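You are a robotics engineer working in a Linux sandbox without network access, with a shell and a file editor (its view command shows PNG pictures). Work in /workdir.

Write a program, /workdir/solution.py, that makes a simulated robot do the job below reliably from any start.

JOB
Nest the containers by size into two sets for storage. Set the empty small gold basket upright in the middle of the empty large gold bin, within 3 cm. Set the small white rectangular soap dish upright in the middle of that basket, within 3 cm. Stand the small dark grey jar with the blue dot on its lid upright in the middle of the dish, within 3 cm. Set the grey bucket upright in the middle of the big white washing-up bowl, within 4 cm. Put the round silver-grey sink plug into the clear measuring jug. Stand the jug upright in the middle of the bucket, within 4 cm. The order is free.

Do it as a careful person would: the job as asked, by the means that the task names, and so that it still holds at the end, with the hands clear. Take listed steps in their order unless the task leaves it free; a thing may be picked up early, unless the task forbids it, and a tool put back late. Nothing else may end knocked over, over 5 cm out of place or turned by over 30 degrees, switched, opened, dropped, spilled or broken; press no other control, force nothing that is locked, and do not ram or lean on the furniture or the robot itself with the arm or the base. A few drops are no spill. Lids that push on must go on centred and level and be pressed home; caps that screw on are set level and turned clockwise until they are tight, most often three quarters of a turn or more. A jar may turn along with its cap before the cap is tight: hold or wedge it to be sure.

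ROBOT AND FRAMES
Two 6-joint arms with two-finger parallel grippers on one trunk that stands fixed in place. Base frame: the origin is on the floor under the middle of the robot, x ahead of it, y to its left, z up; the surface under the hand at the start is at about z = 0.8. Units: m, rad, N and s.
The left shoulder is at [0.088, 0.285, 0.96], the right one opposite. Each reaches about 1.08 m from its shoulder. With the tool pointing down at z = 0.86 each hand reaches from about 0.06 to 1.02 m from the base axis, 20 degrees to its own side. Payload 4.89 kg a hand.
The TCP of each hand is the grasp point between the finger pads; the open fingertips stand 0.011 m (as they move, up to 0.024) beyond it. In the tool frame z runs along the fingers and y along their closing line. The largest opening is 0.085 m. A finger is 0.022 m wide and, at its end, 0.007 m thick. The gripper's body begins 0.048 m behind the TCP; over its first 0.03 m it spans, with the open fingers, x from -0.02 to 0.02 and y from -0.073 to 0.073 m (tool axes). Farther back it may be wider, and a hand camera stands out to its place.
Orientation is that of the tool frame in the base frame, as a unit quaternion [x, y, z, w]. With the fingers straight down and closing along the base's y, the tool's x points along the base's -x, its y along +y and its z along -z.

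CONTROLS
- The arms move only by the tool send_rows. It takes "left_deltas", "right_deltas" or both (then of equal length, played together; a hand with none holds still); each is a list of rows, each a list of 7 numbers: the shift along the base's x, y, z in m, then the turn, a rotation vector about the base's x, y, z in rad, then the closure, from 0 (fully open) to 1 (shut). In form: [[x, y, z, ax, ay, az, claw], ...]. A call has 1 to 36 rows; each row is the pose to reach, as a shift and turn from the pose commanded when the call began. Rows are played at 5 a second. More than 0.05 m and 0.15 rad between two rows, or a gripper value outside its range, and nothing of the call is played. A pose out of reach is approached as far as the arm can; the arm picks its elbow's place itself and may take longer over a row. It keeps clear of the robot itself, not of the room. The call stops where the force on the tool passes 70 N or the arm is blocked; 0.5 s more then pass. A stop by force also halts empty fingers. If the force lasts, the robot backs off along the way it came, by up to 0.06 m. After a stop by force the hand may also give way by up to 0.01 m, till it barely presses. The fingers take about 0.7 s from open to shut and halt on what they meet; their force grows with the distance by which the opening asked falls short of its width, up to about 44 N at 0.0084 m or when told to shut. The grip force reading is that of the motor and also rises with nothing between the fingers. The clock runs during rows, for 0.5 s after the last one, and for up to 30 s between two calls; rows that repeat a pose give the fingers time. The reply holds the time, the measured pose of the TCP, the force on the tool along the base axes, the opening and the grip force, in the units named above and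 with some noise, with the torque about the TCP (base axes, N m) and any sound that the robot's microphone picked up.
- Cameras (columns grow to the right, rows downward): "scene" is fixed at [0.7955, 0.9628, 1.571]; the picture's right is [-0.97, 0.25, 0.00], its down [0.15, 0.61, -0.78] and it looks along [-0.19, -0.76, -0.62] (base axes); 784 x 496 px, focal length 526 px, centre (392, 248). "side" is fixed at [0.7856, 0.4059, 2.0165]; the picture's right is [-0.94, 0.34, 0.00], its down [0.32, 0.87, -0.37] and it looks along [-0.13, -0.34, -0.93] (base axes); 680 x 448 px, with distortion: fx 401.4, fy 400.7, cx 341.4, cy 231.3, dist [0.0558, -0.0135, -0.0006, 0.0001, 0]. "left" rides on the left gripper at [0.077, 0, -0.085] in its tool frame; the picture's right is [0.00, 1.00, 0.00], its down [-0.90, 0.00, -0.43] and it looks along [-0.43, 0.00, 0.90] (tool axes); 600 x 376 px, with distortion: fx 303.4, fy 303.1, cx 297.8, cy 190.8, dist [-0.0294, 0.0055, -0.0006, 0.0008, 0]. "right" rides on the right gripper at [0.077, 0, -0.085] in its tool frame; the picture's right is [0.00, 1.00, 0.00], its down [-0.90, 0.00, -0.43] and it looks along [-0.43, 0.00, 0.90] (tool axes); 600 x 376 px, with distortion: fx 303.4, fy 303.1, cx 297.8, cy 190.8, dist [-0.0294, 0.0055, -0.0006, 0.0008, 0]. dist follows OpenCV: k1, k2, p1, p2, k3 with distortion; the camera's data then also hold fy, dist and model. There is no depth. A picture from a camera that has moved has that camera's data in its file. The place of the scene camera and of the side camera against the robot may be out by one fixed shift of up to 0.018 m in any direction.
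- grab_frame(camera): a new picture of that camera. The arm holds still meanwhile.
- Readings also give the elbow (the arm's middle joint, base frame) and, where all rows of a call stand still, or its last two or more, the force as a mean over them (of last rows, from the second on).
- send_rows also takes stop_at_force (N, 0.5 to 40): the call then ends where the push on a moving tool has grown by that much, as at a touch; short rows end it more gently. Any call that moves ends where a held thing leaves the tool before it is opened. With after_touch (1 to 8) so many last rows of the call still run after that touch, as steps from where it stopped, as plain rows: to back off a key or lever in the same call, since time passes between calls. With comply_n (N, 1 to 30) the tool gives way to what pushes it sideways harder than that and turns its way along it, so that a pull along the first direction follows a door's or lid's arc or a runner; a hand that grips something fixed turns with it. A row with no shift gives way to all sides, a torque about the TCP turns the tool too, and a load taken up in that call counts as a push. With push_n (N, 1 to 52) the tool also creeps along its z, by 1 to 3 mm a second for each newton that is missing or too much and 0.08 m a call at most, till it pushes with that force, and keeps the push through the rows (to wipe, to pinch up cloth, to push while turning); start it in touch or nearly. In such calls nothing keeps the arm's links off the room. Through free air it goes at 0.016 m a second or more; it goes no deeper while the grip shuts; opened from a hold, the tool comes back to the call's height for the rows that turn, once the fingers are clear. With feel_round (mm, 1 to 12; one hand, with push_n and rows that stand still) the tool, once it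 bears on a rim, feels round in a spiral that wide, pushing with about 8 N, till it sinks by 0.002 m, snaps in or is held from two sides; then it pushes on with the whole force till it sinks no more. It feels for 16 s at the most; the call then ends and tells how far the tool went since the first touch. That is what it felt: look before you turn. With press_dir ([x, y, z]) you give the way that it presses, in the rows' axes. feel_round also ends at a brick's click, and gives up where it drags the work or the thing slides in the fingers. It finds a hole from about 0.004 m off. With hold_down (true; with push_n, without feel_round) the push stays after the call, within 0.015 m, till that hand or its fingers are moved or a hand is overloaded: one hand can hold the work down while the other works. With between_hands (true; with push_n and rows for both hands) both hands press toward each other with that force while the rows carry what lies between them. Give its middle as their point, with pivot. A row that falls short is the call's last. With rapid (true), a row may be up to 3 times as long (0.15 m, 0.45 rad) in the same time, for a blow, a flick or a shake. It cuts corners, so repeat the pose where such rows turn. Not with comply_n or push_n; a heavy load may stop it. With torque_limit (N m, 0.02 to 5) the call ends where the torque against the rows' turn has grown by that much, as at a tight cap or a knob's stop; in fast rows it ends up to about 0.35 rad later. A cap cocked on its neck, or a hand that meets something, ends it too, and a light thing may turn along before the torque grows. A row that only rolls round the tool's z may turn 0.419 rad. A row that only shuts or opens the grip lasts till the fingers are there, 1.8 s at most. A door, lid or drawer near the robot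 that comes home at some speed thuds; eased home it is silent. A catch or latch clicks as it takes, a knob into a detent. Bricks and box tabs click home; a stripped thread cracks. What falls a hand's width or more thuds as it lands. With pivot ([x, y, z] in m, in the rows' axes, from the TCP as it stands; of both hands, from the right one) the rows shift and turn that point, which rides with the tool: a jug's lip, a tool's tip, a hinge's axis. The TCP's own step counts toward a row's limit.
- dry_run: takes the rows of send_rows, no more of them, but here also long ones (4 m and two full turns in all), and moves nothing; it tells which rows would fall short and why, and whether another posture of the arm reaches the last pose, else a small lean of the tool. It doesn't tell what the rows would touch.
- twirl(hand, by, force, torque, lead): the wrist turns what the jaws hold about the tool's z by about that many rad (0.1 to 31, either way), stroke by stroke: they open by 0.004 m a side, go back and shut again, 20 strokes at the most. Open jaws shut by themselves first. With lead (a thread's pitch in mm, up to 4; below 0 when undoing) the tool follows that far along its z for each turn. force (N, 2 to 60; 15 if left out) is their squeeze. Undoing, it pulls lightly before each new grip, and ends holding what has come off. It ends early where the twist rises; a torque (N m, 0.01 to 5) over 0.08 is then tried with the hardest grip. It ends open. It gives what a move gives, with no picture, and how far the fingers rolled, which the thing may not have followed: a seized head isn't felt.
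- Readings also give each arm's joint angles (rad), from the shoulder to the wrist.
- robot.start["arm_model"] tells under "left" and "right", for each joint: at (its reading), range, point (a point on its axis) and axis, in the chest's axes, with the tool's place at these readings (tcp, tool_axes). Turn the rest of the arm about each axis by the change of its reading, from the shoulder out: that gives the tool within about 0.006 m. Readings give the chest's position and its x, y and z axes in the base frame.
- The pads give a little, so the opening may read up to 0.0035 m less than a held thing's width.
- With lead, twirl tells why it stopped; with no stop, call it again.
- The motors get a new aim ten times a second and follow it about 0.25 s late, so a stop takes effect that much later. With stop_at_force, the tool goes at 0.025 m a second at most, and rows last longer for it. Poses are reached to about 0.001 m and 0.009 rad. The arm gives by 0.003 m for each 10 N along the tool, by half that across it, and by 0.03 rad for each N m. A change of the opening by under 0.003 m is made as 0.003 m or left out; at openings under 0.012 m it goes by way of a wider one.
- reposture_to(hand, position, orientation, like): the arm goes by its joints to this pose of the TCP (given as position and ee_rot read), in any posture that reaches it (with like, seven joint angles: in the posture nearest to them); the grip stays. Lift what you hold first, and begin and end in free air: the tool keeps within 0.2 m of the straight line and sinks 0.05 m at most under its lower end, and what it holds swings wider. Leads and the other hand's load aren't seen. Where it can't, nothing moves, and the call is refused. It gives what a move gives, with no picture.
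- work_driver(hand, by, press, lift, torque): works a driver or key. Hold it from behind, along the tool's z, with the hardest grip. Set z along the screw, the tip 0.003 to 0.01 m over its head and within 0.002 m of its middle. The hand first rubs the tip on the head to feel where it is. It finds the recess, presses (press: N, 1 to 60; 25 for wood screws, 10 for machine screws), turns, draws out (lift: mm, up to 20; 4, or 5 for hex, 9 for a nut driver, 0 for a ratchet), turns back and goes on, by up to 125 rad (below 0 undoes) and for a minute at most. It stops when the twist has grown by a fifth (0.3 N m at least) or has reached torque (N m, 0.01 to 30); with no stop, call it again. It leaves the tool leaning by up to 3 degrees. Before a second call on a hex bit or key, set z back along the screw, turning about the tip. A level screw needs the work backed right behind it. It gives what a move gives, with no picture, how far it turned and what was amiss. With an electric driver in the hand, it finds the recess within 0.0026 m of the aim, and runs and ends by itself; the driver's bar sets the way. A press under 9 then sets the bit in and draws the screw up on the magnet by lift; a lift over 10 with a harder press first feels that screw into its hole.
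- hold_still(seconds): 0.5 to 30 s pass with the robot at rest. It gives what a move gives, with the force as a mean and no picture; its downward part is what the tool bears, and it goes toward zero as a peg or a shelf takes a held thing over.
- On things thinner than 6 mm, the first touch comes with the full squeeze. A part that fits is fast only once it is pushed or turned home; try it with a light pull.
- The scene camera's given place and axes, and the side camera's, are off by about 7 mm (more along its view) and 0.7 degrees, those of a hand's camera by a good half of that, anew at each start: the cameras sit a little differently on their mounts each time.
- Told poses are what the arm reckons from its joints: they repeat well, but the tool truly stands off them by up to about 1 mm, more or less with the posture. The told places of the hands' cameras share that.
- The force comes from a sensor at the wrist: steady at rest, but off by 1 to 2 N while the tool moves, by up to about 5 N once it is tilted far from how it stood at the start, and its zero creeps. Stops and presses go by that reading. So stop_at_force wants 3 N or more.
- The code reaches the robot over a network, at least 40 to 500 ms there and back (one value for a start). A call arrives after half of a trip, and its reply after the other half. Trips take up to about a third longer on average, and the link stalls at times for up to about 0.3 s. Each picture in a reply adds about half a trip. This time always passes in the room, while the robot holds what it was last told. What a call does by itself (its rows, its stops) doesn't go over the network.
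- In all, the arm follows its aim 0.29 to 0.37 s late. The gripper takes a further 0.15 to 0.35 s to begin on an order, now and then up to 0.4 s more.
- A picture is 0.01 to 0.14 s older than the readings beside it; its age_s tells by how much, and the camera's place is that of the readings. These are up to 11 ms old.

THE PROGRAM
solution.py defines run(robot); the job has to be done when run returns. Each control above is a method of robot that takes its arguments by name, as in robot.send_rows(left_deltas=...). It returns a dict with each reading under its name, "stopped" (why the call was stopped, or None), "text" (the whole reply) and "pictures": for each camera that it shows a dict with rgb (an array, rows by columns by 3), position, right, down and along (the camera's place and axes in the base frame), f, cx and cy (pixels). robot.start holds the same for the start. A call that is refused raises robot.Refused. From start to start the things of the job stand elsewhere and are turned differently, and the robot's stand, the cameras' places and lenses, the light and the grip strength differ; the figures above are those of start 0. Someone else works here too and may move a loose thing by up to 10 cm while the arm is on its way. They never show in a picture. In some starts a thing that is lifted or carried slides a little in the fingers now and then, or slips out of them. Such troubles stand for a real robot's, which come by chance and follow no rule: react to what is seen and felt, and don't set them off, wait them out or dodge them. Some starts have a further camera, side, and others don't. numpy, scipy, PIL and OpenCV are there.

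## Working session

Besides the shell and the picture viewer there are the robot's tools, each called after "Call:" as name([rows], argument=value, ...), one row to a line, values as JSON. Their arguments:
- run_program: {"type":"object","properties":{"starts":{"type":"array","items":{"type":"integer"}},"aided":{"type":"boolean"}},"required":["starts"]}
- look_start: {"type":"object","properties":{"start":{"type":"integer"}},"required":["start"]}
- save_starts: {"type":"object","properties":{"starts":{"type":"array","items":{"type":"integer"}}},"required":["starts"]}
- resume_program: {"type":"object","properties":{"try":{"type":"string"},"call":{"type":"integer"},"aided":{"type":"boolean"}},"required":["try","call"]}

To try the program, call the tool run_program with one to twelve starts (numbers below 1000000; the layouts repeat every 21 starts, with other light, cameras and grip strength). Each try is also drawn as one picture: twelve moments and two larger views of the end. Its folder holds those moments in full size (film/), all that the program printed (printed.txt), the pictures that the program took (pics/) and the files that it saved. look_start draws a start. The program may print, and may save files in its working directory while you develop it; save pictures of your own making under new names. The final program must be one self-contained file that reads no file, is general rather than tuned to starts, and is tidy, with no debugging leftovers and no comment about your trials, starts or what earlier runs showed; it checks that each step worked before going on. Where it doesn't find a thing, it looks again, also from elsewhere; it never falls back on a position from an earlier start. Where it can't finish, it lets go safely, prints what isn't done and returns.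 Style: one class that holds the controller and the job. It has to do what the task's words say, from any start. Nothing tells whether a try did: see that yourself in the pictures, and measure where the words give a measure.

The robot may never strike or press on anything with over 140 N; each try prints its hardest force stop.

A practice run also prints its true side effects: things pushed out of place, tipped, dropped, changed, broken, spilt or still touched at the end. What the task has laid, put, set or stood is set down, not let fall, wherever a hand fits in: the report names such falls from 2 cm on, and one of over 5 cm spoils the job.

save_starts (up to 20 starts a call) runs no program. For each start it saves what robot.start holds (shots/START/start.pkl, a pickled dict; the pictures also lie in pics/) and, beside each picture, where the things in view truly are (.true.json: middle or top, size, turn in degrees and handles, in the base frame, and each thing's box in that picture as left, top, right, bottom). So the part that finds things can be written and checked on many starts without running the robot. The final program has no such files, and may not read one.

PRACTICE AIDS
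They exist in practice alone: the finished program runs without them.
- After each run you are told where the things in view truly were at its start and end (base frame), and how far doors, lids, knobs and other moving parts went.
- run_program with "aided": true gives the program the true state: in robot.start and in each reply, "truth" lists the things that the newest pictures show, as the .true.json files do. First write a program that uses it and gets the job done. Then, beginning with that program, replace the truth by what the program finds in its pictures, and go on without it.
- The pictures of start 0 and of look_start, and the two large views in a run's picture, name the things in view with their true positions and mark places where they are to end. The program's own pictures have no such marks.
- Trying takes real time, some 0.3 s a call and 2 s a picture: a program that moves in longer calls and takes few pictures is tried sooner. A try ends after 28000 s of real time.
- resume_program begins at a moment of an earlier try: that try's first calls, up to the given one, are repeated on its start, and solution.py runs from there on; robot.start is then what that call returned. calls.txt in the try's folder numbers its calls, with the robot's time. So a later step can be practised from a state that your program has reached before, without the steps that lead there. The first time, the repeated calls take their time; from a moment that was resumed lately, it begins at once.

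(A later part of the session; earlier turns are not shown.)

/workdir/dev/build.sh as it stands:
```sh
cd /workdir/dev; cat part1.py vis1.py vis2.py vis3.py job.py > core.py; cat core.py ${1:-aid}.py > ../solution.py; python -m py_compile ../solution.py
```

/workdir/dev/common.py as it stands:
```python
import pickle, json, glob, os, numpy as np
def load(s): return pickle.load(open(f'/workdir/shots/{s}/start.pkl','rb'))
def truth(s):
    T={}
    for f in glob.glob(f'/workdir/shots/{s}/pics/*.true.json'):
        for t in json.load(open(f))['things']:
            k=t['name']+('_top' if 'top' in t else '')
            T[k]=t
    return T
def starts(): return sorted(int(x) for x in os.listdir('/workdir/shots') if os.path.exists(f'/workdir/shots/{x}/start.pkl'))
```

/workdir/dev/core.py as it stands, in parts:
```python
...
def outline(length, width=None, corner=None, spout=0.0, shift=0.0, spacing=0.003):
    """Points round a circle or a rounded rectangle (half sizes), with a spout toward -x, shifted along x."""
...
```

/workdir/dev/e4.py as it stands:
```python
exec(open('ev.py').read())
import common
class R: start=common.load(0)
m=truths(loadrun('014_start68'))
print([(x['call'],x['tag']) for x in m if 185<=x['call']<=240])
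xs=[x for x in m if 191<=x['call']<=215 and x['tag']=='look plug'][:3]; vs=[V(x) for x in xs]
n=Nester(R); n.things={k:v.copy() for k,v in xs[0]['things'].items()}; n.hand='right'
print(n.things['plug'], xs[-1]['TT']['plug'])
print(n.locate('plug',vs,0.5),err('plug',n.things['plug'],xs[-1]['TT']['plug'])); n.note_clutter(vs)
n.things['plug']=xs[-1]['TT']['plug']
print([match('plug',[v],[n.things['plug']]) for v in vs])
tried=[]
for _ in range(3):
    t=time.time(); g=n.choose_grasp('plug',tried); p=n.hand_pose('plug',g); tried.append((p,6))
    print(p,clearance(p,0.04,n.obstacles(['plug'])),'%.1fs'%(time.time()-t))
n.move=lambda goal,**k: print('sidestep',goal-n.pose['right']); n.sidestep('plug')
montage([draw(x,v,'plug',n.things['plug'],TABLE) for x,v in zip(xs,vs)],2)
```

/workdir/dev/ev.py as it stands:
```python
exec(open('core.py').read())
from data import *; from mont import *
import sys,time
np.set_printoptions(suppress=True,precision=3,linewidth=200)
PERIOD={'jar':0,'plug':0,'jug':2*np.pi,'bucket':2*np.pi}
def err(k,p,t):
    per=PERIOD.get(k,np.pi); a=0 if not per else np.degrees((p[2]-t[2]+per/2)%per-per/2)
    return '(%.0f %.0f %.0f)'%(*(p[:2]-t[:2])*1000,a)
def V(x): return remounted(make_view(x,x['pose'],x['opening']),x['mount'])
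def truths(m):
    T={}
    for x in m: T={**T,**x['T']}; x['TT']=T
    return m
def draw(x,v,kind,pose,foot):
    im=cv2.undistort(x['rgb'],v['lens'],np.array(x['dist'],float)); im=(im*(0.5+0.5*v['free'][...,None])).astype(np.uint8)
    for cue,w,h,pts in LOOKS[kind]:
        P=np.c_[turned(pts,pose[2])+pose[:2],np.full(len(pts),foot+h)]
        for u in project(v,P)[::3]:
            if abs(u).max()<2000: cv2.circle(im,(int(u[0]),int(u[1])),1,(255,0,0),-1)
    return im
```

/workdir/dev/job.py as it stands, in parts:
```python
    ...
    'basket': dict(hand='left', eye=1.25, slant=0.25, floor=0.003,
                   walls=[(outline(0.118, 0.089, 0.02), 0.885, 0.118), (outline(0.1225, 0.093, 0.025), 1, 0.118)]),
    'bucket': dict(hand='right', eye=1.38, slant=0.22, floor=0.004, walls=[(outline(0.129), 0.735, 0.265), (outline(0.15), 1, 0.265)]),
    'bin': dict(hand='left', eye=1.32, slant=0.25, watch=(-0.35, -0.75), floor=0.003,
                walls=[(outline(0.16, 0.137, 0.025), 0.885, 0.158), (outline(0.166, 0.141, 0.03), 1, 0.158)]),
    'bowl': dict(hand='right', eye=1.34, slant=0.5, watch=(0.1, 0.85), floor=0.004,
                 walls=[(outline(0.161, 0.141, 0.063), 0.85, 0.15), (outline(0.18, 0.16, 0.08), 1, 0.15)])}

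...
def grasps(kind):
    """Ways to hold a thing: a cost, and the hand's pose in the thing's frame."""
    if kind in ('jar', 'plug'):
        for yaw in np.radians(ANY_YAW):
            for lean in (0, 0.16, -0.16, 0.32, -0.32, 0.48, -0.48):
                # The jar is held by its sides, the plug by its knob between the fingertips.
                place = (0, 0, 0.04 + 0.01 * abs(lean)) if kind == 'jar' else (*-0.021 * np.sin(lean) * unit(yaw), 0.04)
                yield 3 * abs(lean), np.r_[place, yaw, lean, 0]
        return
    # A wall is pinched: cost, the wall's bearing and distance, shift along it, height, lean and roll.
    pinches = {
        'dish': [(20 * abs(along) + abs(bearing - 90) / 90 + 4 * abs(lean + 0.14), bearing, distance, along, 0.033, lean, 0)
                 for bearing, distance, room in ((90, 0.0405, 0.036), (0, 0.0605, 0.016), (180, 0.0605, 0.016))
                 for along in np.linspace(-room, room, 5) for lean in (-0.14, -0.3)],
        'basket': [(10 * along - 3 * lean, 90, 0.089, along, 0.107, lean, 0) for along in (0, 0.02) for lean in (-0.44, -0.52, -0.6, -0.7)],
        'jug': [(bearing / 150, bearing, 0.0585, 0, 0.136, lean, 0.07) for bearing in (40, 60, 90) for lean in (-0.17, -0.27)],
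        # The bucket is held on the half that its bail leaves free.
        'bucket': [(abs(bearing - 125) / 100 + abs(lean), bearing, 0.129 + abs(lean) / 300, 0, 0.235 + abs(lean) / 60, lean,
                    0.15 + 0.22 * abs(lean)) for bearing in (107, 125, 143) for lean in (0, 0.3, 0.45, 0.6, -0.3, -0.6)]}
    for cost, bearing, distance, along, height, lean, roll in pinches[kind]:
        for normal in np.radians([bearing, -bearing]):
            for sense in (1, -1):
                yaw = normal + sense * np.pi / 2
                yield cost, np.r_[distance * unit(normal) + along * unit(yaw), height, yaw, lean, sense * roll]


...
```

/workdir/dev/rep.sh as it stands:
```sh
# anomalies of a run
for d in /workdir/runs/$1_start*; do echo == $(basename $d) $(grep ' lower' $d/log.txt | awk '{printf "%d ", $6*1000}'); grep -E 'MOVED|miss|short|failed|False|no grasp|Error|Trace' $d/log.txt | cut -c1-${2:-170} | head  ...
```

```bash
cd /workdir/dev; sed -i "s|zip(xs,vs)\],2)|zip(xs,vs)],2,'../view/a.png')|" e4.py; python e4.py | tail -3
```

```text
[ 0.534 -0.418  0.84   3.979  0.     0.   ] 0.0 1.0s
[ 0.534 -0.418  0.84   0.314  0.     0.   ] 0.0 1.2s
sidestep [-0.003 -0.04   0.015  0.     0.     0.   ]
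```

View /workdir/view/a.png

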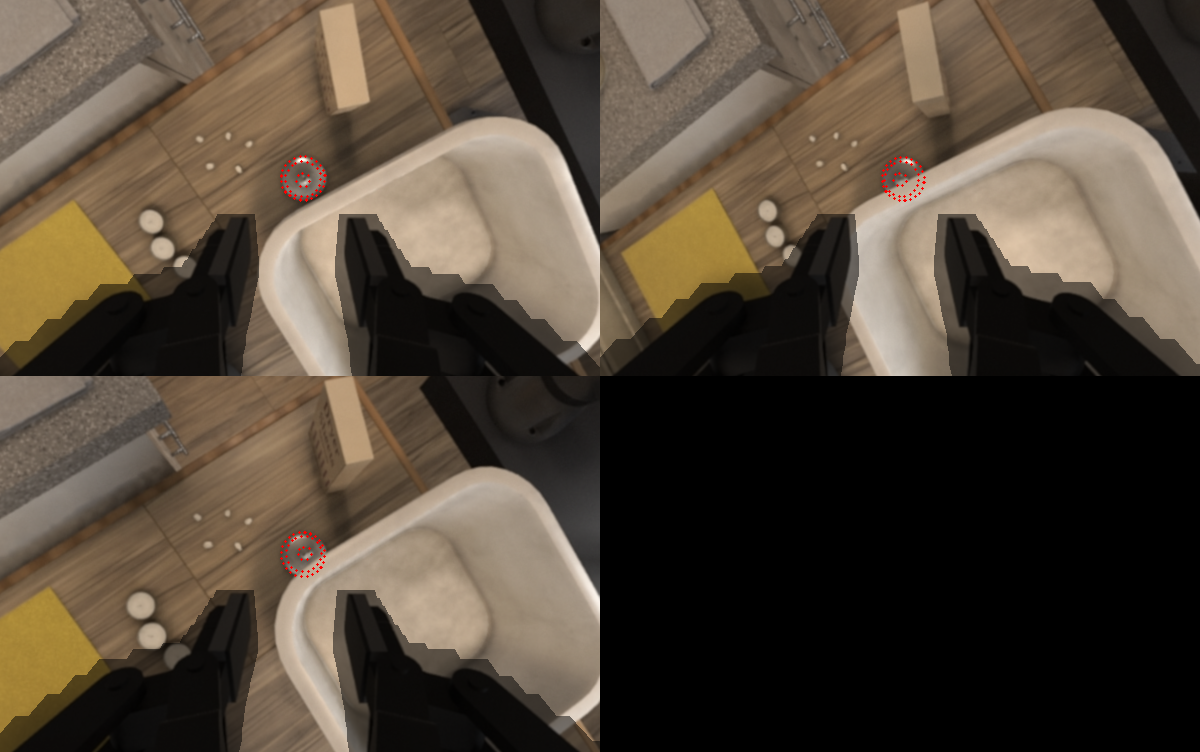

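```bash
cd /workdir/dev; python - <<'E'
s=open('job.py').read()
s=s.replace("(outline(0.1225, 0.093, 0.025), 1, 0.118)","(outline(0.1225, 0.093, 0.025), 0.9, 0.118)")
s=s.replace("(outline(0.15), 1, 0.265)","(outline(0.15), 0.75, 0.265)")
s=s.replace("(outline(0.166, 0.141, 0.03), 1, 0.158)","(outline(0.166, 0.141, 0.03), 0.9, 0.158)")
s=s.replace("(outline(0.18, 0.16, 0.08), 1, 0.15)","(outline(0.18, 0.16, 0.08), 0.8, 0.15)")
s=s.replace("for lean in (0, 0.16, -0.16, 0.32, -0.32, 0.48, -0.48):","for lean in np.linspace(-0.64, 0.64, 9):")
open('job.py','w').write(s)
E
sh build.sh; python e4.py | tail -5; python tp.py
```

```text
[(array([[0.83]]), array([[1.]])), (array([[0.333]]), array([[1.]])), (array([[0.469]]), array([[1.]]))]
[ 0.538 -0.43   0.84   1.885  0.64   0.   ] 0.018284535271001136 1.4s
[ 0.535 -0.428  0.84   1.623  0.48   0.   ] 0.009638512769538565 1.5s
[ 0.535 -0.431  0.84  -1.518 -0.64   0.   ] 0.0066928577902403 1.4s
sidestep [-0.002 -0.04   0.015  0.     0.     0.   ]
0 dis y-1.6>-1.6 l-0.14 c25/14 r460 | jar y0.0>0.5 l0.00 c25/15 r405 | plu y0.8>1.6 l0.00 c25/0 r75 | buc y0.3>0.2 l0.60 c25/25 r37 b107 | jug y-2.3>-2.7 l-0.17 c25/10 r90 b-40 | bas y0.0>-2.9 l-0.44 c25/9 r39 | [ 0.65  0.21  1.32  0.74 -0.78 -0.51] | [ 0.89 -0.14  1.31 -1.84 -0.95  0.14] 7s
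2 dis y-1.6>-1.6 l-0.14 c25/14 r456 | jar y0.0>0.5 l0.00 c25/15 r389 | plu y-2.3>-1.6 l0.00 c25/0 r108 | buc y0.9>1.2 l0.00 c25/25 r16 b-125 | jug y0.9>0.7 l-0.17 c25/10 r32 b-40 | bas y0.0>-2.9 l-0.44 c25/9 r30 | [ 0.64  0.23  1.32  0.77 -0.8  -0.49] | [ 0.89 -0.19  1.31 -1.9  -0.96  0.09] 8s
4 dis y-1.6>-1.6 l-0.14 c25/14 r459 | jar y-1.0>-0.5 l0.00 c25/15 r389 | plu y0.9>1.7 l0.00 c15/0 r142 | buc y0.3>0.2 l0.60 c25/25 r43 b107 | jug y-0.8>-1.2 l-0.17 c25/10 r47 b40 | bas y0.0>-2.9 l-0.44 c25/9 r30 | [ 0.61  0.19  1.34  0.13 -0.43 -0.69] | [ 0.89 -0.19  1.31 -1.9  -0.96  0.09] 9s
6 dis y-1.6>-1.6 l-0.14 c25/14 r342 | jar y1.6>2.6 l0.00 c16/15 r369 | plu y-2.4>-1.6 l0.00 c25/0 r139 | buc y-0.9>-1.0 l0.00 c25/25 r105 b125 | jug y-0.9>-1.1 l-0.17 c25/10 r44 b40 | bas y0.0>-2.9 l-0.52 c25/10 r32 | [ 0.66  0.2   1.32  0.9  -0.86 -0.42] | [ 0.88 -0.24  1.31 -1.96 -0.96  0.04] 8s
8 dis y1.6>1.6 l-0.14 c25/14 r561 | jar y-1.3>-0.8 l-0.16 c15/13 r429 | plu y-2.7>-1.6 l0.00 c25/0 r110 | buc y0.3>0.1 l0.45 c25/25 r51 b107 | jug y0.9>0.6 l-0.17 c25/10 r40 b-40 | bas y0.0>-2.9 l-0.44 c25/9 r88 | [ 0.63  0.24  1.33  0.41 -0.6  -0.64] | [ 0.85 -0.14  1.31 -1.63 -0.9   0.3 ] 8s
10 dis y-1.6>-1.6 l-0.14 c22/14 r455 | jar y-0.3>0.5 l0.00 c25/15 r456 | plu y-2.6>-1.6 l0.00 c25/0 r214 | buc y0.6>0.5 l0.45 c25/25 r45 b125 | jug y0.9>0.5 l-0.17 c25/10 r138 b-40 | bas y0.0>-2.9 l-0.44 c25/9 r113 | [ 0.52  0.16  1.34 -0.06 -0.3  -0.71] | [ 0.82 -0.24  1.32 -1.36 -0.8   0.47] 10s
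12 dis y-1.6>-1.6 l-0.14 c25/14 r512 | jar y-1.0>-0.5 l0.00 c25/15 r413 | plu y-2.7>-1.9 l0.00 c25/0 r218 | buc y0.3>0.2 l0.30 c25/25 r26 b107 | jug y0.6>0.5 l-0.17 c25/10 r146 b-40 | bas y0.0>-2.9 l-0.44 c25/9 r66 | [ 0.64  0.15  1.32  0.64 -0.73 -0.56] | [ 0.86 -0.24  1.31 -1.56 -0.88  0.35] 8s
14 dis y-1.6>-1.6 l-0.14 c25/14 r399 | jar y0.0>0.5 l0.00 c25/15 r369 | plu y0.6>1.6 l0.00 c25/0 r139 | buc y0.3>0.2 l0.60 c25/25 r46 b107 | jug y0.9>0.4 l-0.17 c25/10 r59 b-40 | bas y0.0>-2.9 l-0.52 c25/10 r32 | [ 0.64  0.14  1.32  0.61 -0.72 -0.57] | [ 0.88 -0.24  1.31 -1.96 -0.96  0.04] 10s
16 dis y-1.6>-1.6 l-0.14 c25/14 r410 | jar y-0.3>0.5 l0.00 c25/15 r413 | plu y-2.6>-1.6 l0.00 c25/0 r181 | buc y0.3>0.3 l0.30 c25/25 r26 b107 | jug y0.8>0.5 l-0.17 c25/10 r127 b-40 | bas y0.0>-2.9 l-0.44 c25/9 r66 | [ 0.62  0.15  1.33  0.17 -0.45 -0.69] | [ 0.86 -0.24  1.31 -1.56 -0.88  0.35] 9s
19 dis y-1.6>-1.6 l-0.14 c25/14 r570 | jar y1.6>2.6 l0.00 c25/15 r452 | plu y-2.7>-1.6 l0.00 c25/0 r110 | buc y0.3>0.2 l0.45 c25/25 r51 b107 | jug y0.9>0.7 l-0.17 c25/10 r40 b-40 | bas y0.0>-2.9 l-0.44 c25/9 r88 | [ 0.59  0.24  1.34 -0.05 -0.32 -0.71] | [ 0.85 -0.14  1.31 -1.63 -0.9   0.3 ] 8s
```

Call:
run_program(starts=[68,71,82,88,69,70,72,73,74,75], aided=true)

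```text
start 68: the program ran to its end; ended at 587 s after 225 calls; force stops 0; side effects: none; picture: runs/015_start68/film.png
truly, at the start (base frame, m): tape basket middle [0.439, 0.374, 0.859], turned -90.0 degrees; party goods bin top [1.0, 0.13, 0.803], turned -91.0 degrees; soap dish middle [0.357, 0.051, 0.81], turned -90.0 degrees; tape basket top [0.439, 0.374, 0.803], turned -90.0 degrees; cleaning putty jar middle [0.5, 0.18, 0.835], turned -90.0 degrees; soap dish top [0.357, 0.051, 0.805], turned -90.0 degrees; bucket middle [0.92, -0.18, 0.932], turned -90.0 degrees; basin top [0.467, -0.244, 0.804], turned 176.0 degrees; plug middle [0.503, -0.482, 0.813], turned -84.0 degrees; measuring jug middle [0.635, 0.05, 0.872], turned 0.0 degrees; bucket top [0.92, -0.18, 0.804], turned -90.0 degrees; cleaning putty jar lid middle [0.5, 0.18, 0.869], turned -90.0 degrees; washing up bowl middle [0.467, -0.244, 0.875], turned 176.0 degrees; bucket handle middle [0.787, -0.18, 1.038], turned to 93.0 degrees (shut 93.0, open -93.0); cleaning rag middle [0.634, 0.221, 0.805], its own corners [[0.57, 0.288, 0.801], [0.569, 0.285, 0.803], [0.566, 0.283, 0.805], [0.575, 0.289, 0.808]], 27% lying open; round dusting brush middle [0.758, 0.16, 0.825], turned -90.0 degrees
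truly, at the end (base frame, m): tape basket middle [1.005, 0.117, 0.862], turned 102.0 degrees; party goods bin top [1.0, 0.129, 0.803], turned -91.0 degrees; soap dish middle [1.008, 0.117, 0.816], turned 102.0 degrees; tape basket top [1.005, 0.117, 0.806], turned 102.0 degrees; cleaning putty jar middle [1.008, 0.117, 0.846], turned 133.0 degrees; soap dish top [1.008, 0.117, 0.811], turned 102.0 degrees; bucket middle [0.457, -0.246, 0.936], turned -91.0 degrees; basin top [0.467, -0.244, 0.804], turned 176.0 degrees; plug middle [0.441, -0.226, 0.825], turned 22.0 degrees; measuring jug middle [0.458, -0.234, 0.88], turned -16.0 degrees; bucket top [0.457, -0.246, 0.808], turned -91.0 degrees; bucket handle middle [0.325, -0.244, 1.042], turned to 93.0 degrees (shut 93.0, open -93.0); empty sheet box middle [0.42, -0.52, 0.865], turned -110.0 degrees; washing up bowl middle [0.467, -0.244, 0.875], turned 176.0 degrees
truly, parts that move: bucket handle turns from 93 (shut) to -93 (open) degrees: 93 at the start, 93 to 93 on the way, 93 at the end; staple remover handle turns from 0 (shut) to 16 (open) degrees: -0 at the start, -0 to -0 on the way, -0 at the end

start 71: the program ran to its end; ended at 588 s after 224 calls; force stops 0; side effects: none; picture: runs/015_start71/film.png
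truly, at the start (base frame, m): tape basket middle [0.394, 0.42, 0.859], turned -90.0 degrees; party goods bin top [1.0, 0.23, 0.803], turned -91.0 degrees; soap dish middle [0.412, 0.217, 0.81], turned -90.0 degrees; tape basket top [0.394, 0.42, 0.803], turned -90.0 degrees; cleaning putty jar middle [0.5, 0.28, 0.835], turned -90.0 degrees; soap dish top [0.412, 0.217, 0.805], turned -90.0 degrees; bucket middle [0.92, -0.08, 0.932], turned -90.0 degrees; basin top [0.539, -0.143, 0.804], turned 97.0 degrees; plug middle [0.583, -0.484, 0.813], turned 102.0 degrees; measuring jug middle [0.635, 0.15, 0.872], turned 0.0 degrees; bucket top [0.92, -0.08, 0.804], turned -90.0 degrees; cleaning putty jar lid middle [0.5, 0.28, 0.869], turned -90.0 degrees; washing up bowl middle [0.539, -0.143, 0.875], turned 97.0 degrees
truly, at the end (base frame, m): tape basket middle [1.006, 0.218, 0.862], turned 102.0 degrees; party goods bin top [1.0, 0.229, 0.803], turned -91.0 degrees; soap dish middle [1.001, 0.217, 0.816], turned 102.0 degrees; tape basket top [1.006, 0.218, 0.806], turned 102.0 degrees; cleaning putty jar middle [1.003, 0.215, 0.846], turned 132.0 degrees; soap dish top [1.001, 0.217, 0.811], turned 102.0 degrees; bucket middle [0.532, -0.142, 0.936], turned -97.0 degrees; basin top [0.539, -0.143, 0.804], turned 97.0 degrees; plug middle [0.514, -0.126, 0.825], turned 113.0 degrees; measuring jug middle [0.532, -0.13, 0.88], turned -10.0 degrees; bucket top [0.532, -0.142, 0.808], turned -97.0 degrees; empty sheet box middle [0.42, -0.42, 0.865], turned -110.0 degrees; bucket handle middle [0.4, -0.125, 1.042], turned to 93.0 degrees (shut 93.0, open -93.0)
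truly, parts that move: bucket handle turns from 93 (shut) to -93 (open) degrees: 93 at the start, 93 to 93 on the way, 93 at the end; staple remover handle turns from 0 (shut) to 16 (open) degrees: -0 at the start, -0 to -0 on the way, -0 at the end

start 82: the program ran to its end; ended at 570 s after 232 calls; force stops 0; side effects: none; picture: runs/015_start82/film.png
truly, at the start (base frame, m): tape basket middle [0.441, 0.453, 0.859], turned -90.0 degrees; party goods bin top [1.0, 0.229, 0.803], turned -91.0 degrees; soap dish middle [0.361, 0.242, 0.81], turned -90.0 degrees; tape basket top [0.441, 0.453, 0.803], turned -90.0 degrees; cleaning putty jar middle [0.5, 0.28, 0.835], turned -90.0 degrees; soap dish top [0.361, 0.242, 0.805], turned -90.0 degrees; bucket middle [0.92, -0.08, 0.932], turned -90.0 degrees; basin top [0.498, -0.13, 0.804], turned 85.0 degrees; plug middle [0.519, -0.417, 0.813], turned 101.0 degrees; measuring jug middle [0.635, 0.15, 0.872], turned 0.0 degrees; bucket top [0.92, -0.08, 0.804], turned -90.0 degrees; cleaning putty jar lid middle [0.5, 0.28, 0.869], turned -90.0 degrees; washing up bowl middle [0.498, -0.13, 0.875], turned 85.0 degrees; cleaning rag middle [0.634, 0.321, 0.805], its own corners [[0.57, 0.388, 0.801], [0.569, 0.384, 0.803], [0.566, 0.383, 0.805], [0.575, 0.389, 0.808]], 27% lying open; bucket handle middle [0.787, -0.08, 1.038], turned to 93.0 degrees (shut 93.0, open -93.0); cleaning rag middle [0.62, 0.576, 0.836], its own corners [[0.65, 0.649, 0.806], [0.646, 0.646, 0.805], [0.642, 0.646, 0.804], [0.632, 0.649, 0.804]], 11% lying open
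truly, at the end (base frame, m): tape basket middle [1.004, 0.219, 0.862], turned 101.0 degrees; party goods bin top [1.0, 0.229, 0.803], turned -91.0 degrees; soap dish middle [1.0, 0.217, 0.816], turned 102.0 degrees; tape basket top [1.004, 0.219, 0.806], turned 101.0 degrees; cleaning putty jar middle [1.0, 0.215, 0.846], turned 132.0 degrees; soap dish top [1.0, 0.217, 0.811], turned 102.0 degrees; bucket middle [0.497, -0.13, 0.936], turned -95.0 degrees; basin top [0.498, -0.13, 0.804], turned 85.0 degrees; plug middle [0.483, -0.116, 0.825], turned 155.0 degrees; measuring jug middle [0.499, -0.12, 0.88], turned -7.0 degrees; bucket top [0.497, -0.13, 0.808], turned -95.0 degrees; empty sheet box middle [0.42, -0.42, 0.865], turned -110.0 degrees; bucket handle middle [0.365, -0.118, 1.042], turned to 93.0 degrees (shut 93.0, open -93.0)
truly, parts that move: bucket handle turns from 93 (shut) to -93 (open) degrees: 93 at the start, 93 to 93 on the way, 93 at the end; staple remover handle turns from 0 (shut) to 16 (open) degrees: -0 at the start, -0 to -0 on the way, -0 at the end

start 88: the program ran to its end; ended at 620 s after 227 calls; force stops 0; side effects: none; picture: runs/015_start88/film.png
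truly, at the start (base frame, m): tape basket middle [0.505, 0.48, 0.859], turned -90.0 degrees; party goods bin top [1.05, 0.179, 0.803], turned -91.0 degrees; soap dish middle [0.437, 0.146, 0.81], turned -90.0 degrees; tape basket top [0.505, 0.48, 0.803], turned -90.0 degrees; cleaning putty jar middle [0.55, 0.23, 0.835], turned -90.0 degrees; soap dish top [0.437, 0.146, 0.805], turned -90.0 degrees; bucket middle [0.97, -0.13, 0.932], turned -90.0 degrees; basin top [0.517, -0.187, 0.804], turned 86.0 degrees; plug middle [0.572, -0.443, 0.813], turned 20.0 degrees; measuring jug middle [0.639, 0.101, 0.872], turned 5.0 degrees; bucket top [0.97, -0.13, 0.804], turned -90.0 degrees; cleaning putty jar lid middle [0.55, 0.23, 0.869], turned -90.0 degrees; washing up bowl middle [0.517, -0.187, 0.875], turned 86.0 degrees; bucket handle middle [0.837, -0.13, 1.038], turned to 93.0 degrees (shut 93.0, open -93.0); cleaning rag middle [0.684, 0.271, 0.805], its own corners [[0.62, 0.338, 0.801], [0.619, 0.334, 0.803], [0.616, 0.333, 0.805], [0.625, 0.339, 0.808]], 27% lying open
truly, at the end (base frame, m): tape basket middle [1.049, 0.167, 0.862], turned 101.0 degrees; party goods bin top [1.05, 0.179, 0.803], turned -91.0 degrees; soap dish middle [1.046, 0.167, 0.816], turned 102.0 degrees; tape basket top [1.049, 0.167, 0.806], turned 101.0 degrees; cleaning putty jar middle [1.047, 0.165, 0.846], turned 147.0 degrees; soap dish top [1.046, 0.167, 0.811], turned 102.0 degrees; bucket middle [0.521, -0.184, 0.936], turned -95.0 degrees; basin top [0.517, -0.187, 0.804], turned 86.0 degrees; plug middle [0.498, -0.186, 0.825], turned -35.0 degrees; measuring jug middle [0.516, -0.192, 0.88], turned -17.0 degrees; bucket top [0.521, -0.184, 0.808], turned -95.0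 degrees; bucket handle middle [0.389, -0.173, 1.042], turned to 93.0 degrees (shut 93.0, open -93.0); empty sheet box middle [0.47, -0.47, 0.865], turned -110.0 degrees
truly, parts that move: bucket handle turns from 93 (shut) to -93 (open) degrees: 93 at the start, 93 to 93 on the way, 93 at the end; staple remover handle turns from 0 (shut) to 16 (open) degrees: -0 at the start, -0 to -0 on the way, -0 at the end

start 69: the program ran to its end; ended at 577 s after 228 calls; force stops 0; side effects: none; picture: runs/015_start69/film.png
truly, at the start (base frame, m): tape basket middle [0.467, 0.343, 0.859], turned -90.0 degrees; party goods bin top [1.05, 0.129, 0.803], turned -91.0 degrees; soap dish middle [0.428, 0.051, 0.81], turned -90.0 degrees; tape basket top [0.467, 0.343, 0.803], turned -90.0 degrees; cleaning putty jar middle [0.55, 0.18, 0.835], turned -90.0 degrees; soap dish top [0.428, 0.051, 0.805], turned -90.0 degrees; bucket middle [0.931, -0.177, 0.932], turned -177.0 degrees; basin top [0.577, -0.205, 0.804], turned -178.0 degrees; plug middle [0.791, -0.574, 0.813], turned 14.0 degrees; measuring jug middle [0.685, 0.05, 0.872], turned 0.0 degrees; bucket top [0.931, -0.177, 0.804], turned -177.0 degrees; washing up bowl middle [0.577, -0.205, 0.875], turned -178.0 degrees; cleaning putty jar lid middle [0.55, 0.18, 0.869], turned -90.0 degrees; cleaning rag middle [0.684, 0.221, 0.805], its own corners [[0.62, 0.288, 0.801], [0.619, 0.284, 0.803], [0.616, 0.283, 0.805], [0.625, 0.289, 0.808]], 27% lying open; empty sheet box middle [0.47, -0.52, 0.865], turned -110.0 degrees; cleaning rag middle [0.67, 0.476, 0.836], its own corners [[0.7, 0.549, 0.806], [0.696, 0.546, 0.805], [0.692, 0.546, 0.804], [0.682, 0.549, 0.804]],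 11% lying open
truly, at the end (base frame, m): tape basket middle [1.056, 0.118, 0.862], turned 102.0 degrees; party goods bin top [1.05, 0.129, 0.803], turned -91.0 degrees; soap dish middle [1.059, 0.118, 0.816], turned 101.0 degrees; tape basket top [1.056, 0.118, 0.806], turned 102.0 degrees; cleaning putty jar middle [1.06, 0.118, 0.846], turned 162.0 degrees; soap dish top [1.059, 0.118, 0.811], turned 101.0 degrees; bucket middle [0.573, -0.2, 0.936], turned -180.0 degrees; basin top [0.577, -0.205, 0.804], turned -178.0 degrees; plug middle [0.553, -0.205, 0.825], turned 36.0 degrees; measuring jug middle [0.57, -0.208, 0.88], turned -13.0 degrees; bucket top [0.573, -0.2, 0.808], turned -180.0 degrees; empty sheet box middle [0.47, -0.52, 0.865], turned -110.0 degrees
truly, parts that move: bucket handle turns from 93 (shut) to -93 (open) degrees: 93 at the start, 93 to 93 on the way, 93 at the end; staple remover handle turns from 0 (shut) to 16 (open) degrees: -0 at the start, -0 to -0 on the way, -0 at the end

start 70: the program ran to its end; ended at 639 s after 231 calls; force stops 0; side effects: none; picture: runs/015_start70/film.png
truly, at the start (base frame, m): tape basket middle [0.449, 0.422, 0.859], turned -90.0 degrees; party goods bin top [1.0, 0.129, 0.803], turned -91.0 degrees; soap dish middle [0.371, 0.068, 0.81], turned -90.0 degrees; tape basket top [0.449, 0.422, 0.803], turned -90.0 degrees; cleaning putty jar middle [0.5, 0.18, 0.835], turned -90.0 degrees; soap dish top [0.371, 0.068, 0.805], turned -90.0 degrees; bucket middle [0.92, -0.18, 0.932], turned -90.0 degrees; basin top [0.478, -0.215, 0.804], turned 179.0 degrees; plug middle [0.774, -0.599, 0.813], turned -22.0 degrees; measuring jug middle [0.581, 0.052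, 0.872], turned 176.0 degrees; bucket top [0.92, -0.18, 0.804], turned -90.0 degrees; bucket handle middle [0.787, -0.18, 1.038], turned to 93.0 degrees (shut 93.0, open -93.0); washing up bowl middle [0.478, -0.215, 0.875], turned 179.0 degrees; cleaning putty jar lid middle [0.5, 0.18, 0.869], turned -90.0 degrees; cleaning rag middle [0.634, 0.221, 0.805], its own corners [[0.57, 0.288, 0.801], [0.569, 0.284, 0.803], [0.566, 0.283, 0.805], [0.575, 0.289, 0.808]], 27% lying open; round dusting brush middle [0.758, 0.16, 0.825], turned -90.0 degrees
truly, at the end (base frame, m): tape basket middle [1.004, 0.118, 0.862], turned 102.0 degrees; party goods bin top [1.0, 0.129, 0.803], turned -91.0 degrees; soap dish middle [1.001, 0.116, 0.816], turned 102.0 degrees; tape basket top [1.004, 0.118, 0.806], turned 102.0 degrees; cleaning putty jar middle [1.002, 0.116, 0.846], turned 131.0 degrees; soap dish top [1.001, 0.116, 0.811], turned 102.0 degrees; bucket middle [0.469, -0.217, 0.936], turned -89.0 degrees; basin top [0.478, -0.215, 0.804], turned 179.0 degrees; plug middle [0.468, -0.237, 0.825], turned -45.0 degrees; measuring jug middle [0.449, -0.228, 0.88], turned 153.0 degrees; bucket top [0.469, -0.217, 0.808], turned -89.0 degrees; bucket handle middle [0.336, -0.219, 1.042], turned to 93.0 degrees (shut 93.0, open -93.0); empty sheet box middle [0.42, -0.52, 0.865], turned -110.0 degrees
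truly, parts that move: bucket handle turns from 93 (shut) to -93 (open) degrees: 93 at the start, 93 to 93 on the way, 93 at the end; staple remover handle turns from 0 (shut) to 16 (open) degrees: -0 at the start, -0 to -0 on the way, -0 at the end

start 72: the program ran to its end; ended at 602 s after 245 calls; force stops 0; side effects: none; picture: runs/015_start72/film.png
truly, at the start (base frame, m): tape basket middle [0.423, 0.475, 0.859], turned -90.0 degrees; party goods bin top [1.0, 0.18, 0.803], turned -91.0 degrees; soap dish middle [0.4, 0.067, 0.81], turned -90.0 degrees; tape basket top [0.423, 0.475, 0.803], turned -90.0 degrees; cleaning putty jar middle [0.5, 0.23, 0.835], turned -90.0 degrees; soap dish top [0.4, 0.067, 0.805], turned -90.0 degrees; bucket middle [0.92, -0.13, 0.932], turned -90.0 degrees; basin top [0.449, -0.211, 0.804], turned -170.0 degrees; plug middle [0.528, -0.526, 0.813], turned -102.0 degrees; measuring jug middle [0.561, 0.054, 0.872], turned 1.0 degrees; bucket top [0.92, -0.13, 0.804], turned -90.0 degrees; cleaning putty jar lid middle [0.5, 0.23, 0.869], turned -90.0 degrees; washing up bowl middle [0.449, -0.211, 0.875], turned -170.0 degrees; cleaning rag middle [0.634, 0.271, 0.805], its own corners [[0.57, 0.338, 0.801], [0.569, 0.335, 0.803], [0.566, 0.333, 0.805], [0.575, 0.339, 0.808]], 27% lying open; bucket handle middle [0.787, -0.13, 1.038], turned to 93.0 degrees (shut 93.0, open -93.0); round dusting brush middle [0.758, 0.21, 0.825], turned -90.0 degrees
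truly, at the end (base frame, m): tape basket middle [1.003, 0.167, 0.862], turned 102.0 degrees; party goods bin top [1.0, 0.179, 0.803], turned -91.0 degrees; soap dish middle [1.001, 0.166, 0.816], turned 102.0 degrees; tape basket top [1.003, 0.167, 0.806], turned 102.0 degrees; cleaning putty jar middle [1.002, 0.166, 0.846], turned 131.0 degrees; soap dish top [1.001, 0.166, 0.811], turned 102.0 degrees; bucket middle [0.444, -0.212, 0.936], turned -93.0 degrees; basin top [0.449, -0.211, 0.804], turned -170.0 degrees; plug middle [0.43, -0.195, 0.825], turned -169.0 degrees; measuring jug middle [0.447, -0.203, 0.88], turned -18.0 degrees; bucket top [0.444, -0.212, 0.808], turned -93.0 degrees; bucket handle middle [0.312, -0.206, 1.042], turned to 93.0 degrees (shut 93.0, open -93.0); empty sheet box middle [0.42, -0.47, 0.865], turned -110.0 degrees
truly, parts that move: bucket handle turns from 93 (shut) to -93 (open) degrees: 93 at the start, 93 to 93 on the way, 93 at the end; staple remover handle turns from 0 (shut) to 16 (open) degrees: -0 at the start, -0 to -0 on the way, -0 at the end

start 73: the program ran to its end; ended at 943 s after 351 calls; force stops 0; side effects: putty tipped; putty lump tipped; picture: runs/015_start73/film.png
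truly, at the start (base frame, m): tape basket middle [0.343, 0.428, 0.859], turned -90.0 degrees; party goods bin top [0.95, 0.129, 0.803], turned -91.0 degrees; soap dish middle [0.314, 0.049, 0.81], turned -90.0 degrees; tape basket top [0.343, 0.428, 0.803], turned -90.0 degrees; cleaning putty jar middle [0.45, 0.18, 0.835], turned -90.0 degrees; soap dish top [0.314, 0.049, 0.805], turned -90.0 degrees; bucket middle [0.87, -0.18, 0.932], turned -90.0 degrees; basin top [0.423, -0.213, 0.804], turned 91.0 degrees; plug middle [0.72, -0.579, 0.813], turned -75.0 degrees; measuring jug middle [0.585, 0.05, 0.872], turned 0.0 degrees; bucket top [0.87, -0.18, 0.804], turned -90.0 degrees; bucket handle middle [0.737, -0.18, 1.038], turned to 93.0 degrees (shut 93.0, open -93.0); washing up bowl middle [0.423, -0.213, 0.875], turned 91.0 degrees; cleaning putty jar lid middle [0.45, 0.18, 0.869], turned -90.0 degrees; cleaning rag middle [0.584, 0.221, 0.805], its own corners [[0.52, 0.288, 0.801], [0.519, 0.284, 0.803], [0.516, 0.283, 0.805], [0.525, 0.289, 0.808]], 27% lying open
truly, at the end (base frame, m): tape basket middle [0.955, 0.118, 0.862], turned 102.0 degrees; party goods bin top [0.95, 0.129, 0.803], turned -91.0 degrees; soap dish middle [0.952, 0.117, 0.816], turned 102.0 degrees; tape basket top [0.955, 0.118, 0.806], turned 102.0 degrees; cleaning putty jar middle [0.483, 0.243, 0.828], turned -20.0 degrees; soap dish top [0.952, 0.117, 0.811], turned 102.0 degrees; bucket middle [0.415, -0.218, 0.936], turned -90.0 degrees; basin top [0.423, -0.213, 0.804], turned 91.0 degrees; plug middle [0.397, -0.203, 0.825], turned -68.0 degrees; measuring jug middle [0.414, -0.208, 0.88], turned -17.0 degrees; bucket top [0.415, -0.218, 0.808], turned -90.0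 degrees; bucket handle middle [0.282, -0.218, 1.042], turned to 93.0 degrees (shut 93.0, open -93.0); empty sheet box middle [0.37, -0.52, 0.865], turned -110.0 degrees; cleaning rag middle [0.57, 0.476, 0.836], its own corners [[0.6, 0.549, 0.806], [0.596, 0.546, 0.805], [0.592, 0.546, 0.804], [0.582, 0.549, 0.804]], 11% lying open; cleaning rag middle [0.583, 0.473, 0.836], its own corners [[0.614, 0.541, 0.805], [0.611, 0.539, 0.804], [0.607, 0.539, 0.804], [0.601, 0.542, 0.807]], 13% lying open; cleaning rag middle [0.595, 0.479, 0.835], its own corners [[0.629, 0.544, 0.805], [0.626, 0.541, 0.804], [0.622, 0.541, 0.804], [0.616, 0.544, 0.806]], 15% lying open
truly, parts that move: bucket handle turns from 93 (shut) to -93 (open) degrees: 93 at the start, 93 to 93 on the way, 93 at the end; staple remover handle turns from 0 (shut) to 16 (open) degrees: -0 at the start, -0 to -0 on the way, -0 at the end
Not done: the jar is not in its place in the dish.

start 74: the program ran to its end; ended at 621 s after 233 calls; force stops 0; side effects: none; picture: runs/015_start74/film.png
truly, at the start (base frame, m): tape basket middle [0.511, 0.521, 0.859], turned -90.0 degrees; party goods bin top [1.05, 0.18, 0.803], turned -91.0 degrees; soap dish middle [0.508, 0.101, 0.81], turned -90.0 degrees; tape basket top [0.511, 0.521, 0.803], turned -90.0 degrees; cleaning putty jar middle [0.55, 0.23, 0.835], turned -90.0 degrees; soap dish top [0.508, 0.101, 0.805], turned -90.0 degrees; bucket middle [0.936, -0.136, 0.932], turned 3.0 degrees; basin top [0.57, -0.18, 0.804], turned -90.0 degrees; plug middle [0.821, -0.549, 0.813], turned 111.0 degrees; measuring jug middle [0.685, 0.1, 0.872], turned 0.0 degrees; bucket top [0.936, -0.136, 0.804], turned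 3.0 degrees; cleaning putty jar lid middle [0.55, 0.23, 0.869], turned -90.0 degrees; cleaning rag middle [0.684, 0.271, 0.805], its own corners [[0.62, 0.338, 0.801], [0.619, 0.335, 0.803], [0.616, 0.333, 0.805], [0.625, 0.339, 0.808]], 27% lying open; washing up bowl middle [0.57, -0.18, 0.875], turned -90.0 degrees
truly, at the end (base frame, m): tape basket middle [1.053, 0.167, 0.862], turned 101.0 degrees; party goods bin top [1.05, 0.179, 0.803], turned -91.0 degrees; soap dish middle [1.048, 0.165, 0.816], turned 101.0 degrees; tape basket top [1.053, 0.167, 0.806], turned 101.0 degrees; cleaning putty jar middle [1.049, 0.164, 0.846], turned 131.0 degrees; soap dish top [1.048, 0.165, 0.811], turned 101.0 degrees; bucket middle [0.566, -0.188, 0.936], turned 0.0 degrees; basin top [0.57, -0.18, 0.804], turned -90.0 degrees; plug middle [0.538, -0.179, 0.825], turned 110.0 degrees; measuring jug middle [0.562, -0.18, 0.88], turned -3.0 degrees; bucket top [0.566, -0.188, 0.808], turned 0.0 degrees; bucket handle middle [0.566, -0.321, 1.042], turned to 93.0 degrees (shut 93.0, open -93.0); empty sheet box middle [0.47, -0.47, 0.865], turned -110.0 degrees
truly, parts that move: bucket handle turns from 93 (shut) to -93 (open) degrees: 93 at the start, 93 to 93 on the way, 93 at the end; staple remover handle turns from 0 (shut) to 16 (open) degrees: -0 at the start, -0 to -0 on the way, -0 at the end

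start 75: the program ran to its end; ended at 594 s after 225 calls; force stops 0; side effects: none; picture: runs/015_start75/film.png
truly, at the start (base frame, m): tape basket middle [0.447, 0.443, 0.859], turned -90.0 degrees; party goods bin top [1.0, 0.129, 0.803], turned -91.0 degrees; soap dish middle [0.363, 0.151, 0.81], turned -90.0 degrees; tape basket top [0.447, 0.443, 0.803], turned -90.0 degrees; cleaning putty jar middle [0.5, 0.18, 0.835], turned -90.0 degrees; soap dish top [0.363, 0.151, 0.805], turned -90.0 degrees; bucket middle [0.92, -0.18, 0.932], turned -90.0 degrees; basin top [0.555, -0.241, 0.804], turned -92.0 degrees; plug middle [0.738, -0.586, 0.813], turned -157.0 degrees; measuring jug middle [0.543, 0.054, 0.872], turned 164.0 degrees; bucket top [0.92, -0.18, 0.804], turned -90.0 degrees; cleaning putty jar lid middle [0.5, 0.18, 0.869], turned -90.0 degrees; washing up bowl middle [0.555, -0.241, 0.875], turned -92.0 degrees; cleaning rag middle [0.634, 0.221, 0.805], its own corners [[0.57, 0.288, 0.801], [0.569, 0.284, 0.803], [0.566, 0.283, 0.805], [0.575, 0.289, 0.808]], 27% lying open; bucket handle middle [0.787, -0.18, 1.038], turned to 93.0 degrees (shut 93.0, open -93.0); cleaning rag middle [0.62, 0.476, 0.836], its own corners [[0.65, 0.549, 0.806], [0.646, 0.546, 0.805], [0.642, 0.546, 0.804], [0.632, 0.549, 0.804]], 11% lying open
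truly, at the end (base frame, m): tape basket middle [1.004, 0.117, 0.862], turned 102.0 degrees; party goods bin top [1.0, 0.129, 0.803], turned -91.0 degrees; soap dish middle [1.0, 0.117, 0.816], turned 102.0 degrees; tape basket top [1.004, 0.117, 0.806], turned 102.0 degrees; cleaning putty jar middle [1.001, 0.116, 0.846], turned 131.0 degrees; soap dish top [1.0, 0.117, 0.811], turned 102.0 degrees; bucket middle [0.543, -0.245, 0.936], turned -88.0 degrees; basin top [0.555, -0.241, 0.804], turned -92.0 degrees; plug middle [0.536, -0.27, 0.825], turned 126.0 degrees; measuring jug middle [0.529, -0.253, 0.88], turned 112.0 degrees; bucket top [0.543, -0.245, 0.808], turned -88.0 degrees; bucket handle middle [0.41, -0.249, 1.042], turned to 93.0 degrees (shut 93.0, open -93.0); empty sheet box middle [0.42, -0.52, 0.865], turned -110.0 degrees
truly, parts that move: bucket handle turns from 93 (shut) to -93 (open) degrees: 93 at the start, 93 to 93 on the way, 93 at the end; staple remover handle turns from 0 (shut) to 16 (open) degrees: -0 at the start, -0 to -0 on the way, -0 at the end
```

```bash
cd /workdir/dev; sh rep.sh 015; head -60 ../runs/015_start73/log.txt | cut -c1-220
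```

```text
== 015_start68 0 1 3 0 0 0
== 015_start69 0 0 3 0 1 1
== 015_start70 3 1 3 0 6 0
== 015_start71 0 1 3 0 0 2
== 015_start72 0 0 4 13 0 0
[99 240]   take failed 0.04
[101 244] !! MOVED plug [-0.002  0.088] -1 look jug
== 015_start73 0 3 0 2 -1
[46 152]   short [-0.     0.     0.012] z 0.836 w 0.0047 [-0.3, 0.6, 0.0] None
[67 202]   short [-0.001 -0.001 -0.04 ] z 0.954 w 0.0 [-0.7, -0.1, -0.2] stopped in row 6 (left hand): the held thing left the tool; the commanded pose is now the 
[67 202]   bring False z 0.954 w 0.0 [-0.7, -0.1, -0.2] [0.01, -0.1, -0.01]
[143 372] look jar False 32 jar(-33 -63 0°)0.06 z0.789 tilt88
[343 922] look jar False 32 jar(-33 -63 0°)0.06 z0.789 tilt88
== 015_start74 0 2 3 0 5 5
== 015_start75 0 1 3 0 0 1
== 015_start82 6 1 3 7 0 2
== 015_start88 0 1 4 2 1 5
[22 57] survey jar(-0 0 0°) plug(1 -1 0°) dish(-1 1 0°) jug(0 -1 1°) basket(0 0 0°) bucket(1 -2 -1°) bin(-0 1 -0°) bowl(0 -0 -0°)
[28 97] look basket True 3 basket(-0 0 0°)1.20 z0.800 tilt0
[34 109] look dish True 3 dish(-0 1 0°)1.11 z0.800 tilt0
[34 109]   grasp [ 0.27  0.05  0.83  4.71 -0.14  0.  ] clear 0.024 land [ 0.31  0.43  0.84  4.71 -0.14  0.  ] cost 0.48 clear 0.014 2.4s
[37 118]   glance dish True (0 0 0°) 1.01 w 0.0299
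[40 126]   glance dish held True (1 -0 -0°) 0.99 w 0.0047
[43 137]   bring True z 1.029 w 0.0047 [-0.9, 0.5, -2.1] [-0.05, -0.08, -0.04]
[44 137]   glance basket held True (-0 1 0°) 0.72 w 0.0047 dish z0.996 tilt0(1 1 0°)
[46 152]   short [-0.     0.     0.012] z 0.836 w 0.0047 [-0.3, 0.6, 0.0] None
[46 152]   lower True dz -0.0002 w 0.0047
[54 165] look basket True 3 dish(-1 1 -0°)1.08 basket(-0 1 0°)1.07 z0.800 tilt0
[60 177] look jar True 3 jar(0 1 0°)1.02 z0.800 tilt0
[60 177]   grasp [0.45 0.18 0.84 6.02 0.   0.  ] clear 0.025 land [0.35 0.43 0.85 0.52 0.   0.  ] cost 0.37 clear 0.014 3.6s
[63 189]   glance jar True (0 1 0°) 0.96 w 0.0853
[67 202]   short [-0.001 -0.001 -0.04 ] z 0.954 w 0.0 [-0.7, -0.1, -0.2] stopped in row 6 (left hand): the held thing left the tool; the commanded pose is now the 
[67 202]   bring False z 0.954 w 0.0 [-0.7, -0.1, -0.2] [0.01, -0.1, -0.01]
[75 217] look dish True 3 dish(-1 1 -0°)1.08 basket(-0 1 0°)1.07 z0.803 tilt0
[109 294] survey jar(-33 -63 0°)
[137 361] survey jar(-33 -63 0°)
[143 372] look jar False 32 jar(-33 -63 0°)0.06 z0.789 tilt88
[150 387] look jug True 3 jug(-0 -0 0°)1.23 z0.800 tilt0
[156 402] look plug True 3 plug(-0 -1 0°)0.98 z0.800 tilt0
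[156 402]   grasp [ 0.72 -0.58  0.84  4.45  0.    0.  ] clear 0.023 land [0.57 0.05 0.89 4.71 0.   0.  ] cost 0.06 clear 0.000 1.7s
[159 415]   glance plug True (1 -2 0°) 1.05 w 0.0403
[162 422]   glance plug held True (0 -4 0°) 1.01 w 0.0203
[165 436]   bring True z 1.025 w 0.0203 [-0.2, -0.3, -0.1] [0.06, -0.03, -0.02]
[166 436]   glance jug held True (1 -2 2°) 0.89 w 0.0203 plug z0.985 tilt0(0 -0 0°)
[168 447]   lower True dz 0.0037 w 0.0203
[178 463] look jug True 3 plug(1 -1 0°)0.91 jug(2 -2 0°)1.29 z0.800 tilt0
[184 477] look bowl True 3 bowl(1 -1 -0°)1.14 z0.800 tilt0
[190 490] look bucket True 3 bucket(1 -2 0°)1.23 z0.800 tilt0
[190 490]   grasp [ 0.95 -0.29  1.04  6.9   0.45  0.25] clear 0.025 land [ 0.49 -0.33  1.05  6.82  0.45  0.25] cost 0.00 clear 0.025 0.2s
[194 508]   glance bucket True (6 7 129°) 0.86 w 0.0595
[199 530]   bring True z 1.270 w 0.0081 [0.1, 0.4, -3.9] [-0.5, -0.34, -0.04]
[200 530]   glance bowl held True (-2 1 -0°) 0.77 w 0.0081 bucket z1.028 tilt1(9 4 -4°)
[202 546]   lower True dz -0.0006 w 0.0081
[211 567] look bowl True 3 bucket(-0 -0 1°)1.00 bowl(0 -1 -0°)0.63 z0.800 tilt0
[217 580] look jug True 3 plug(0 -2 0°)0.91 jug(1 -2 0°)1.29 z0.800 tilt0
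[217 580]   grasp [ 0.61  0.01  0.94  0.87 -0.17  0.07] clear 0.025 land [ 0.43 -0.25  0.94  0.53 -0.17  0.07] cost 0.74 clear 0.010 7.0s
[220 597]   glance jug True (1 0 1°) 1.01 w 0.0348
[223 605]   glance jug held True (0 1 114°) 0.72 w 0.0052
[226 617]   bring True z 1.261 w 0.0052 [0.4, -0.1, -1.7] [-0.06, 0.04, -0.02]
[227 617]   glance bucket held True (-1 0 -83°) 0.94 w 0.0052 jug z1.120 tilt1(3 2 -1°)
[230 636]   lower True dz 0.0026 w 0.0052
[238 650] look bucket True 3 plug(0 -1 0°)0.80 jug(-1 -0 -0°)0.91 bucket(-0 -0 0°)1.08 bowl(0 -1 -0°)0.43 z0.804 tilt0
[245 671] look bin True 3 bin(-0 1 -0°)1.22 z0.800 tilt0
[251 684] look basket True 3 dish(-1 1 -0°)1.07 basket(-0 0 0°)1.09 z0.800 tilt0
[251 684]   grasp [ 0.36  0.34  0.91  0.   -0.44  0.  ] clear 0.025 land [ 0.92  0.2   0.91  3.35 -0.44  0.  ] cost 1.04 clear 0.009 0.3s
[255 697]   glance basket True (0 0 0°) 0.92 w 0.04
[258 705]   glance basket held True (1 0 0°) 0.73 w 0.0068
[262 724]   bring True z 1.133 w 0.0068 [-0.9, 0.4, -4.0] [0.18, -0.05, 0.01]
[263 724]   glance bin held True (3 0 -1°) 0.54 w 0.0068 basket z1.015 tilt3(1 -1 -0°)
[265 740]   lower True dz -0.0011 w 0.0068
[275 767] look bin True 3 dish(0 1 -0°)1.08 basket(-0 1 0°)1.09 bin(-0 1 -1°)0.85 z0.800 tilt0
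[309 845] survey jar(-33 -63 0°)
[337 912] survey jar(-33 -63 0°)
[343 922] look jar False 32 jar(-33 -63 0°)0.06 z0.789 tilt88
[350 937] look jug True 3 plug(-0 -1 0°)0.76 jug(-0 -1 -0°)0.95 bucket(-0 0 0°)1.05 bowl(-0 -0 0°)0.49 z0.808 tilt0
```

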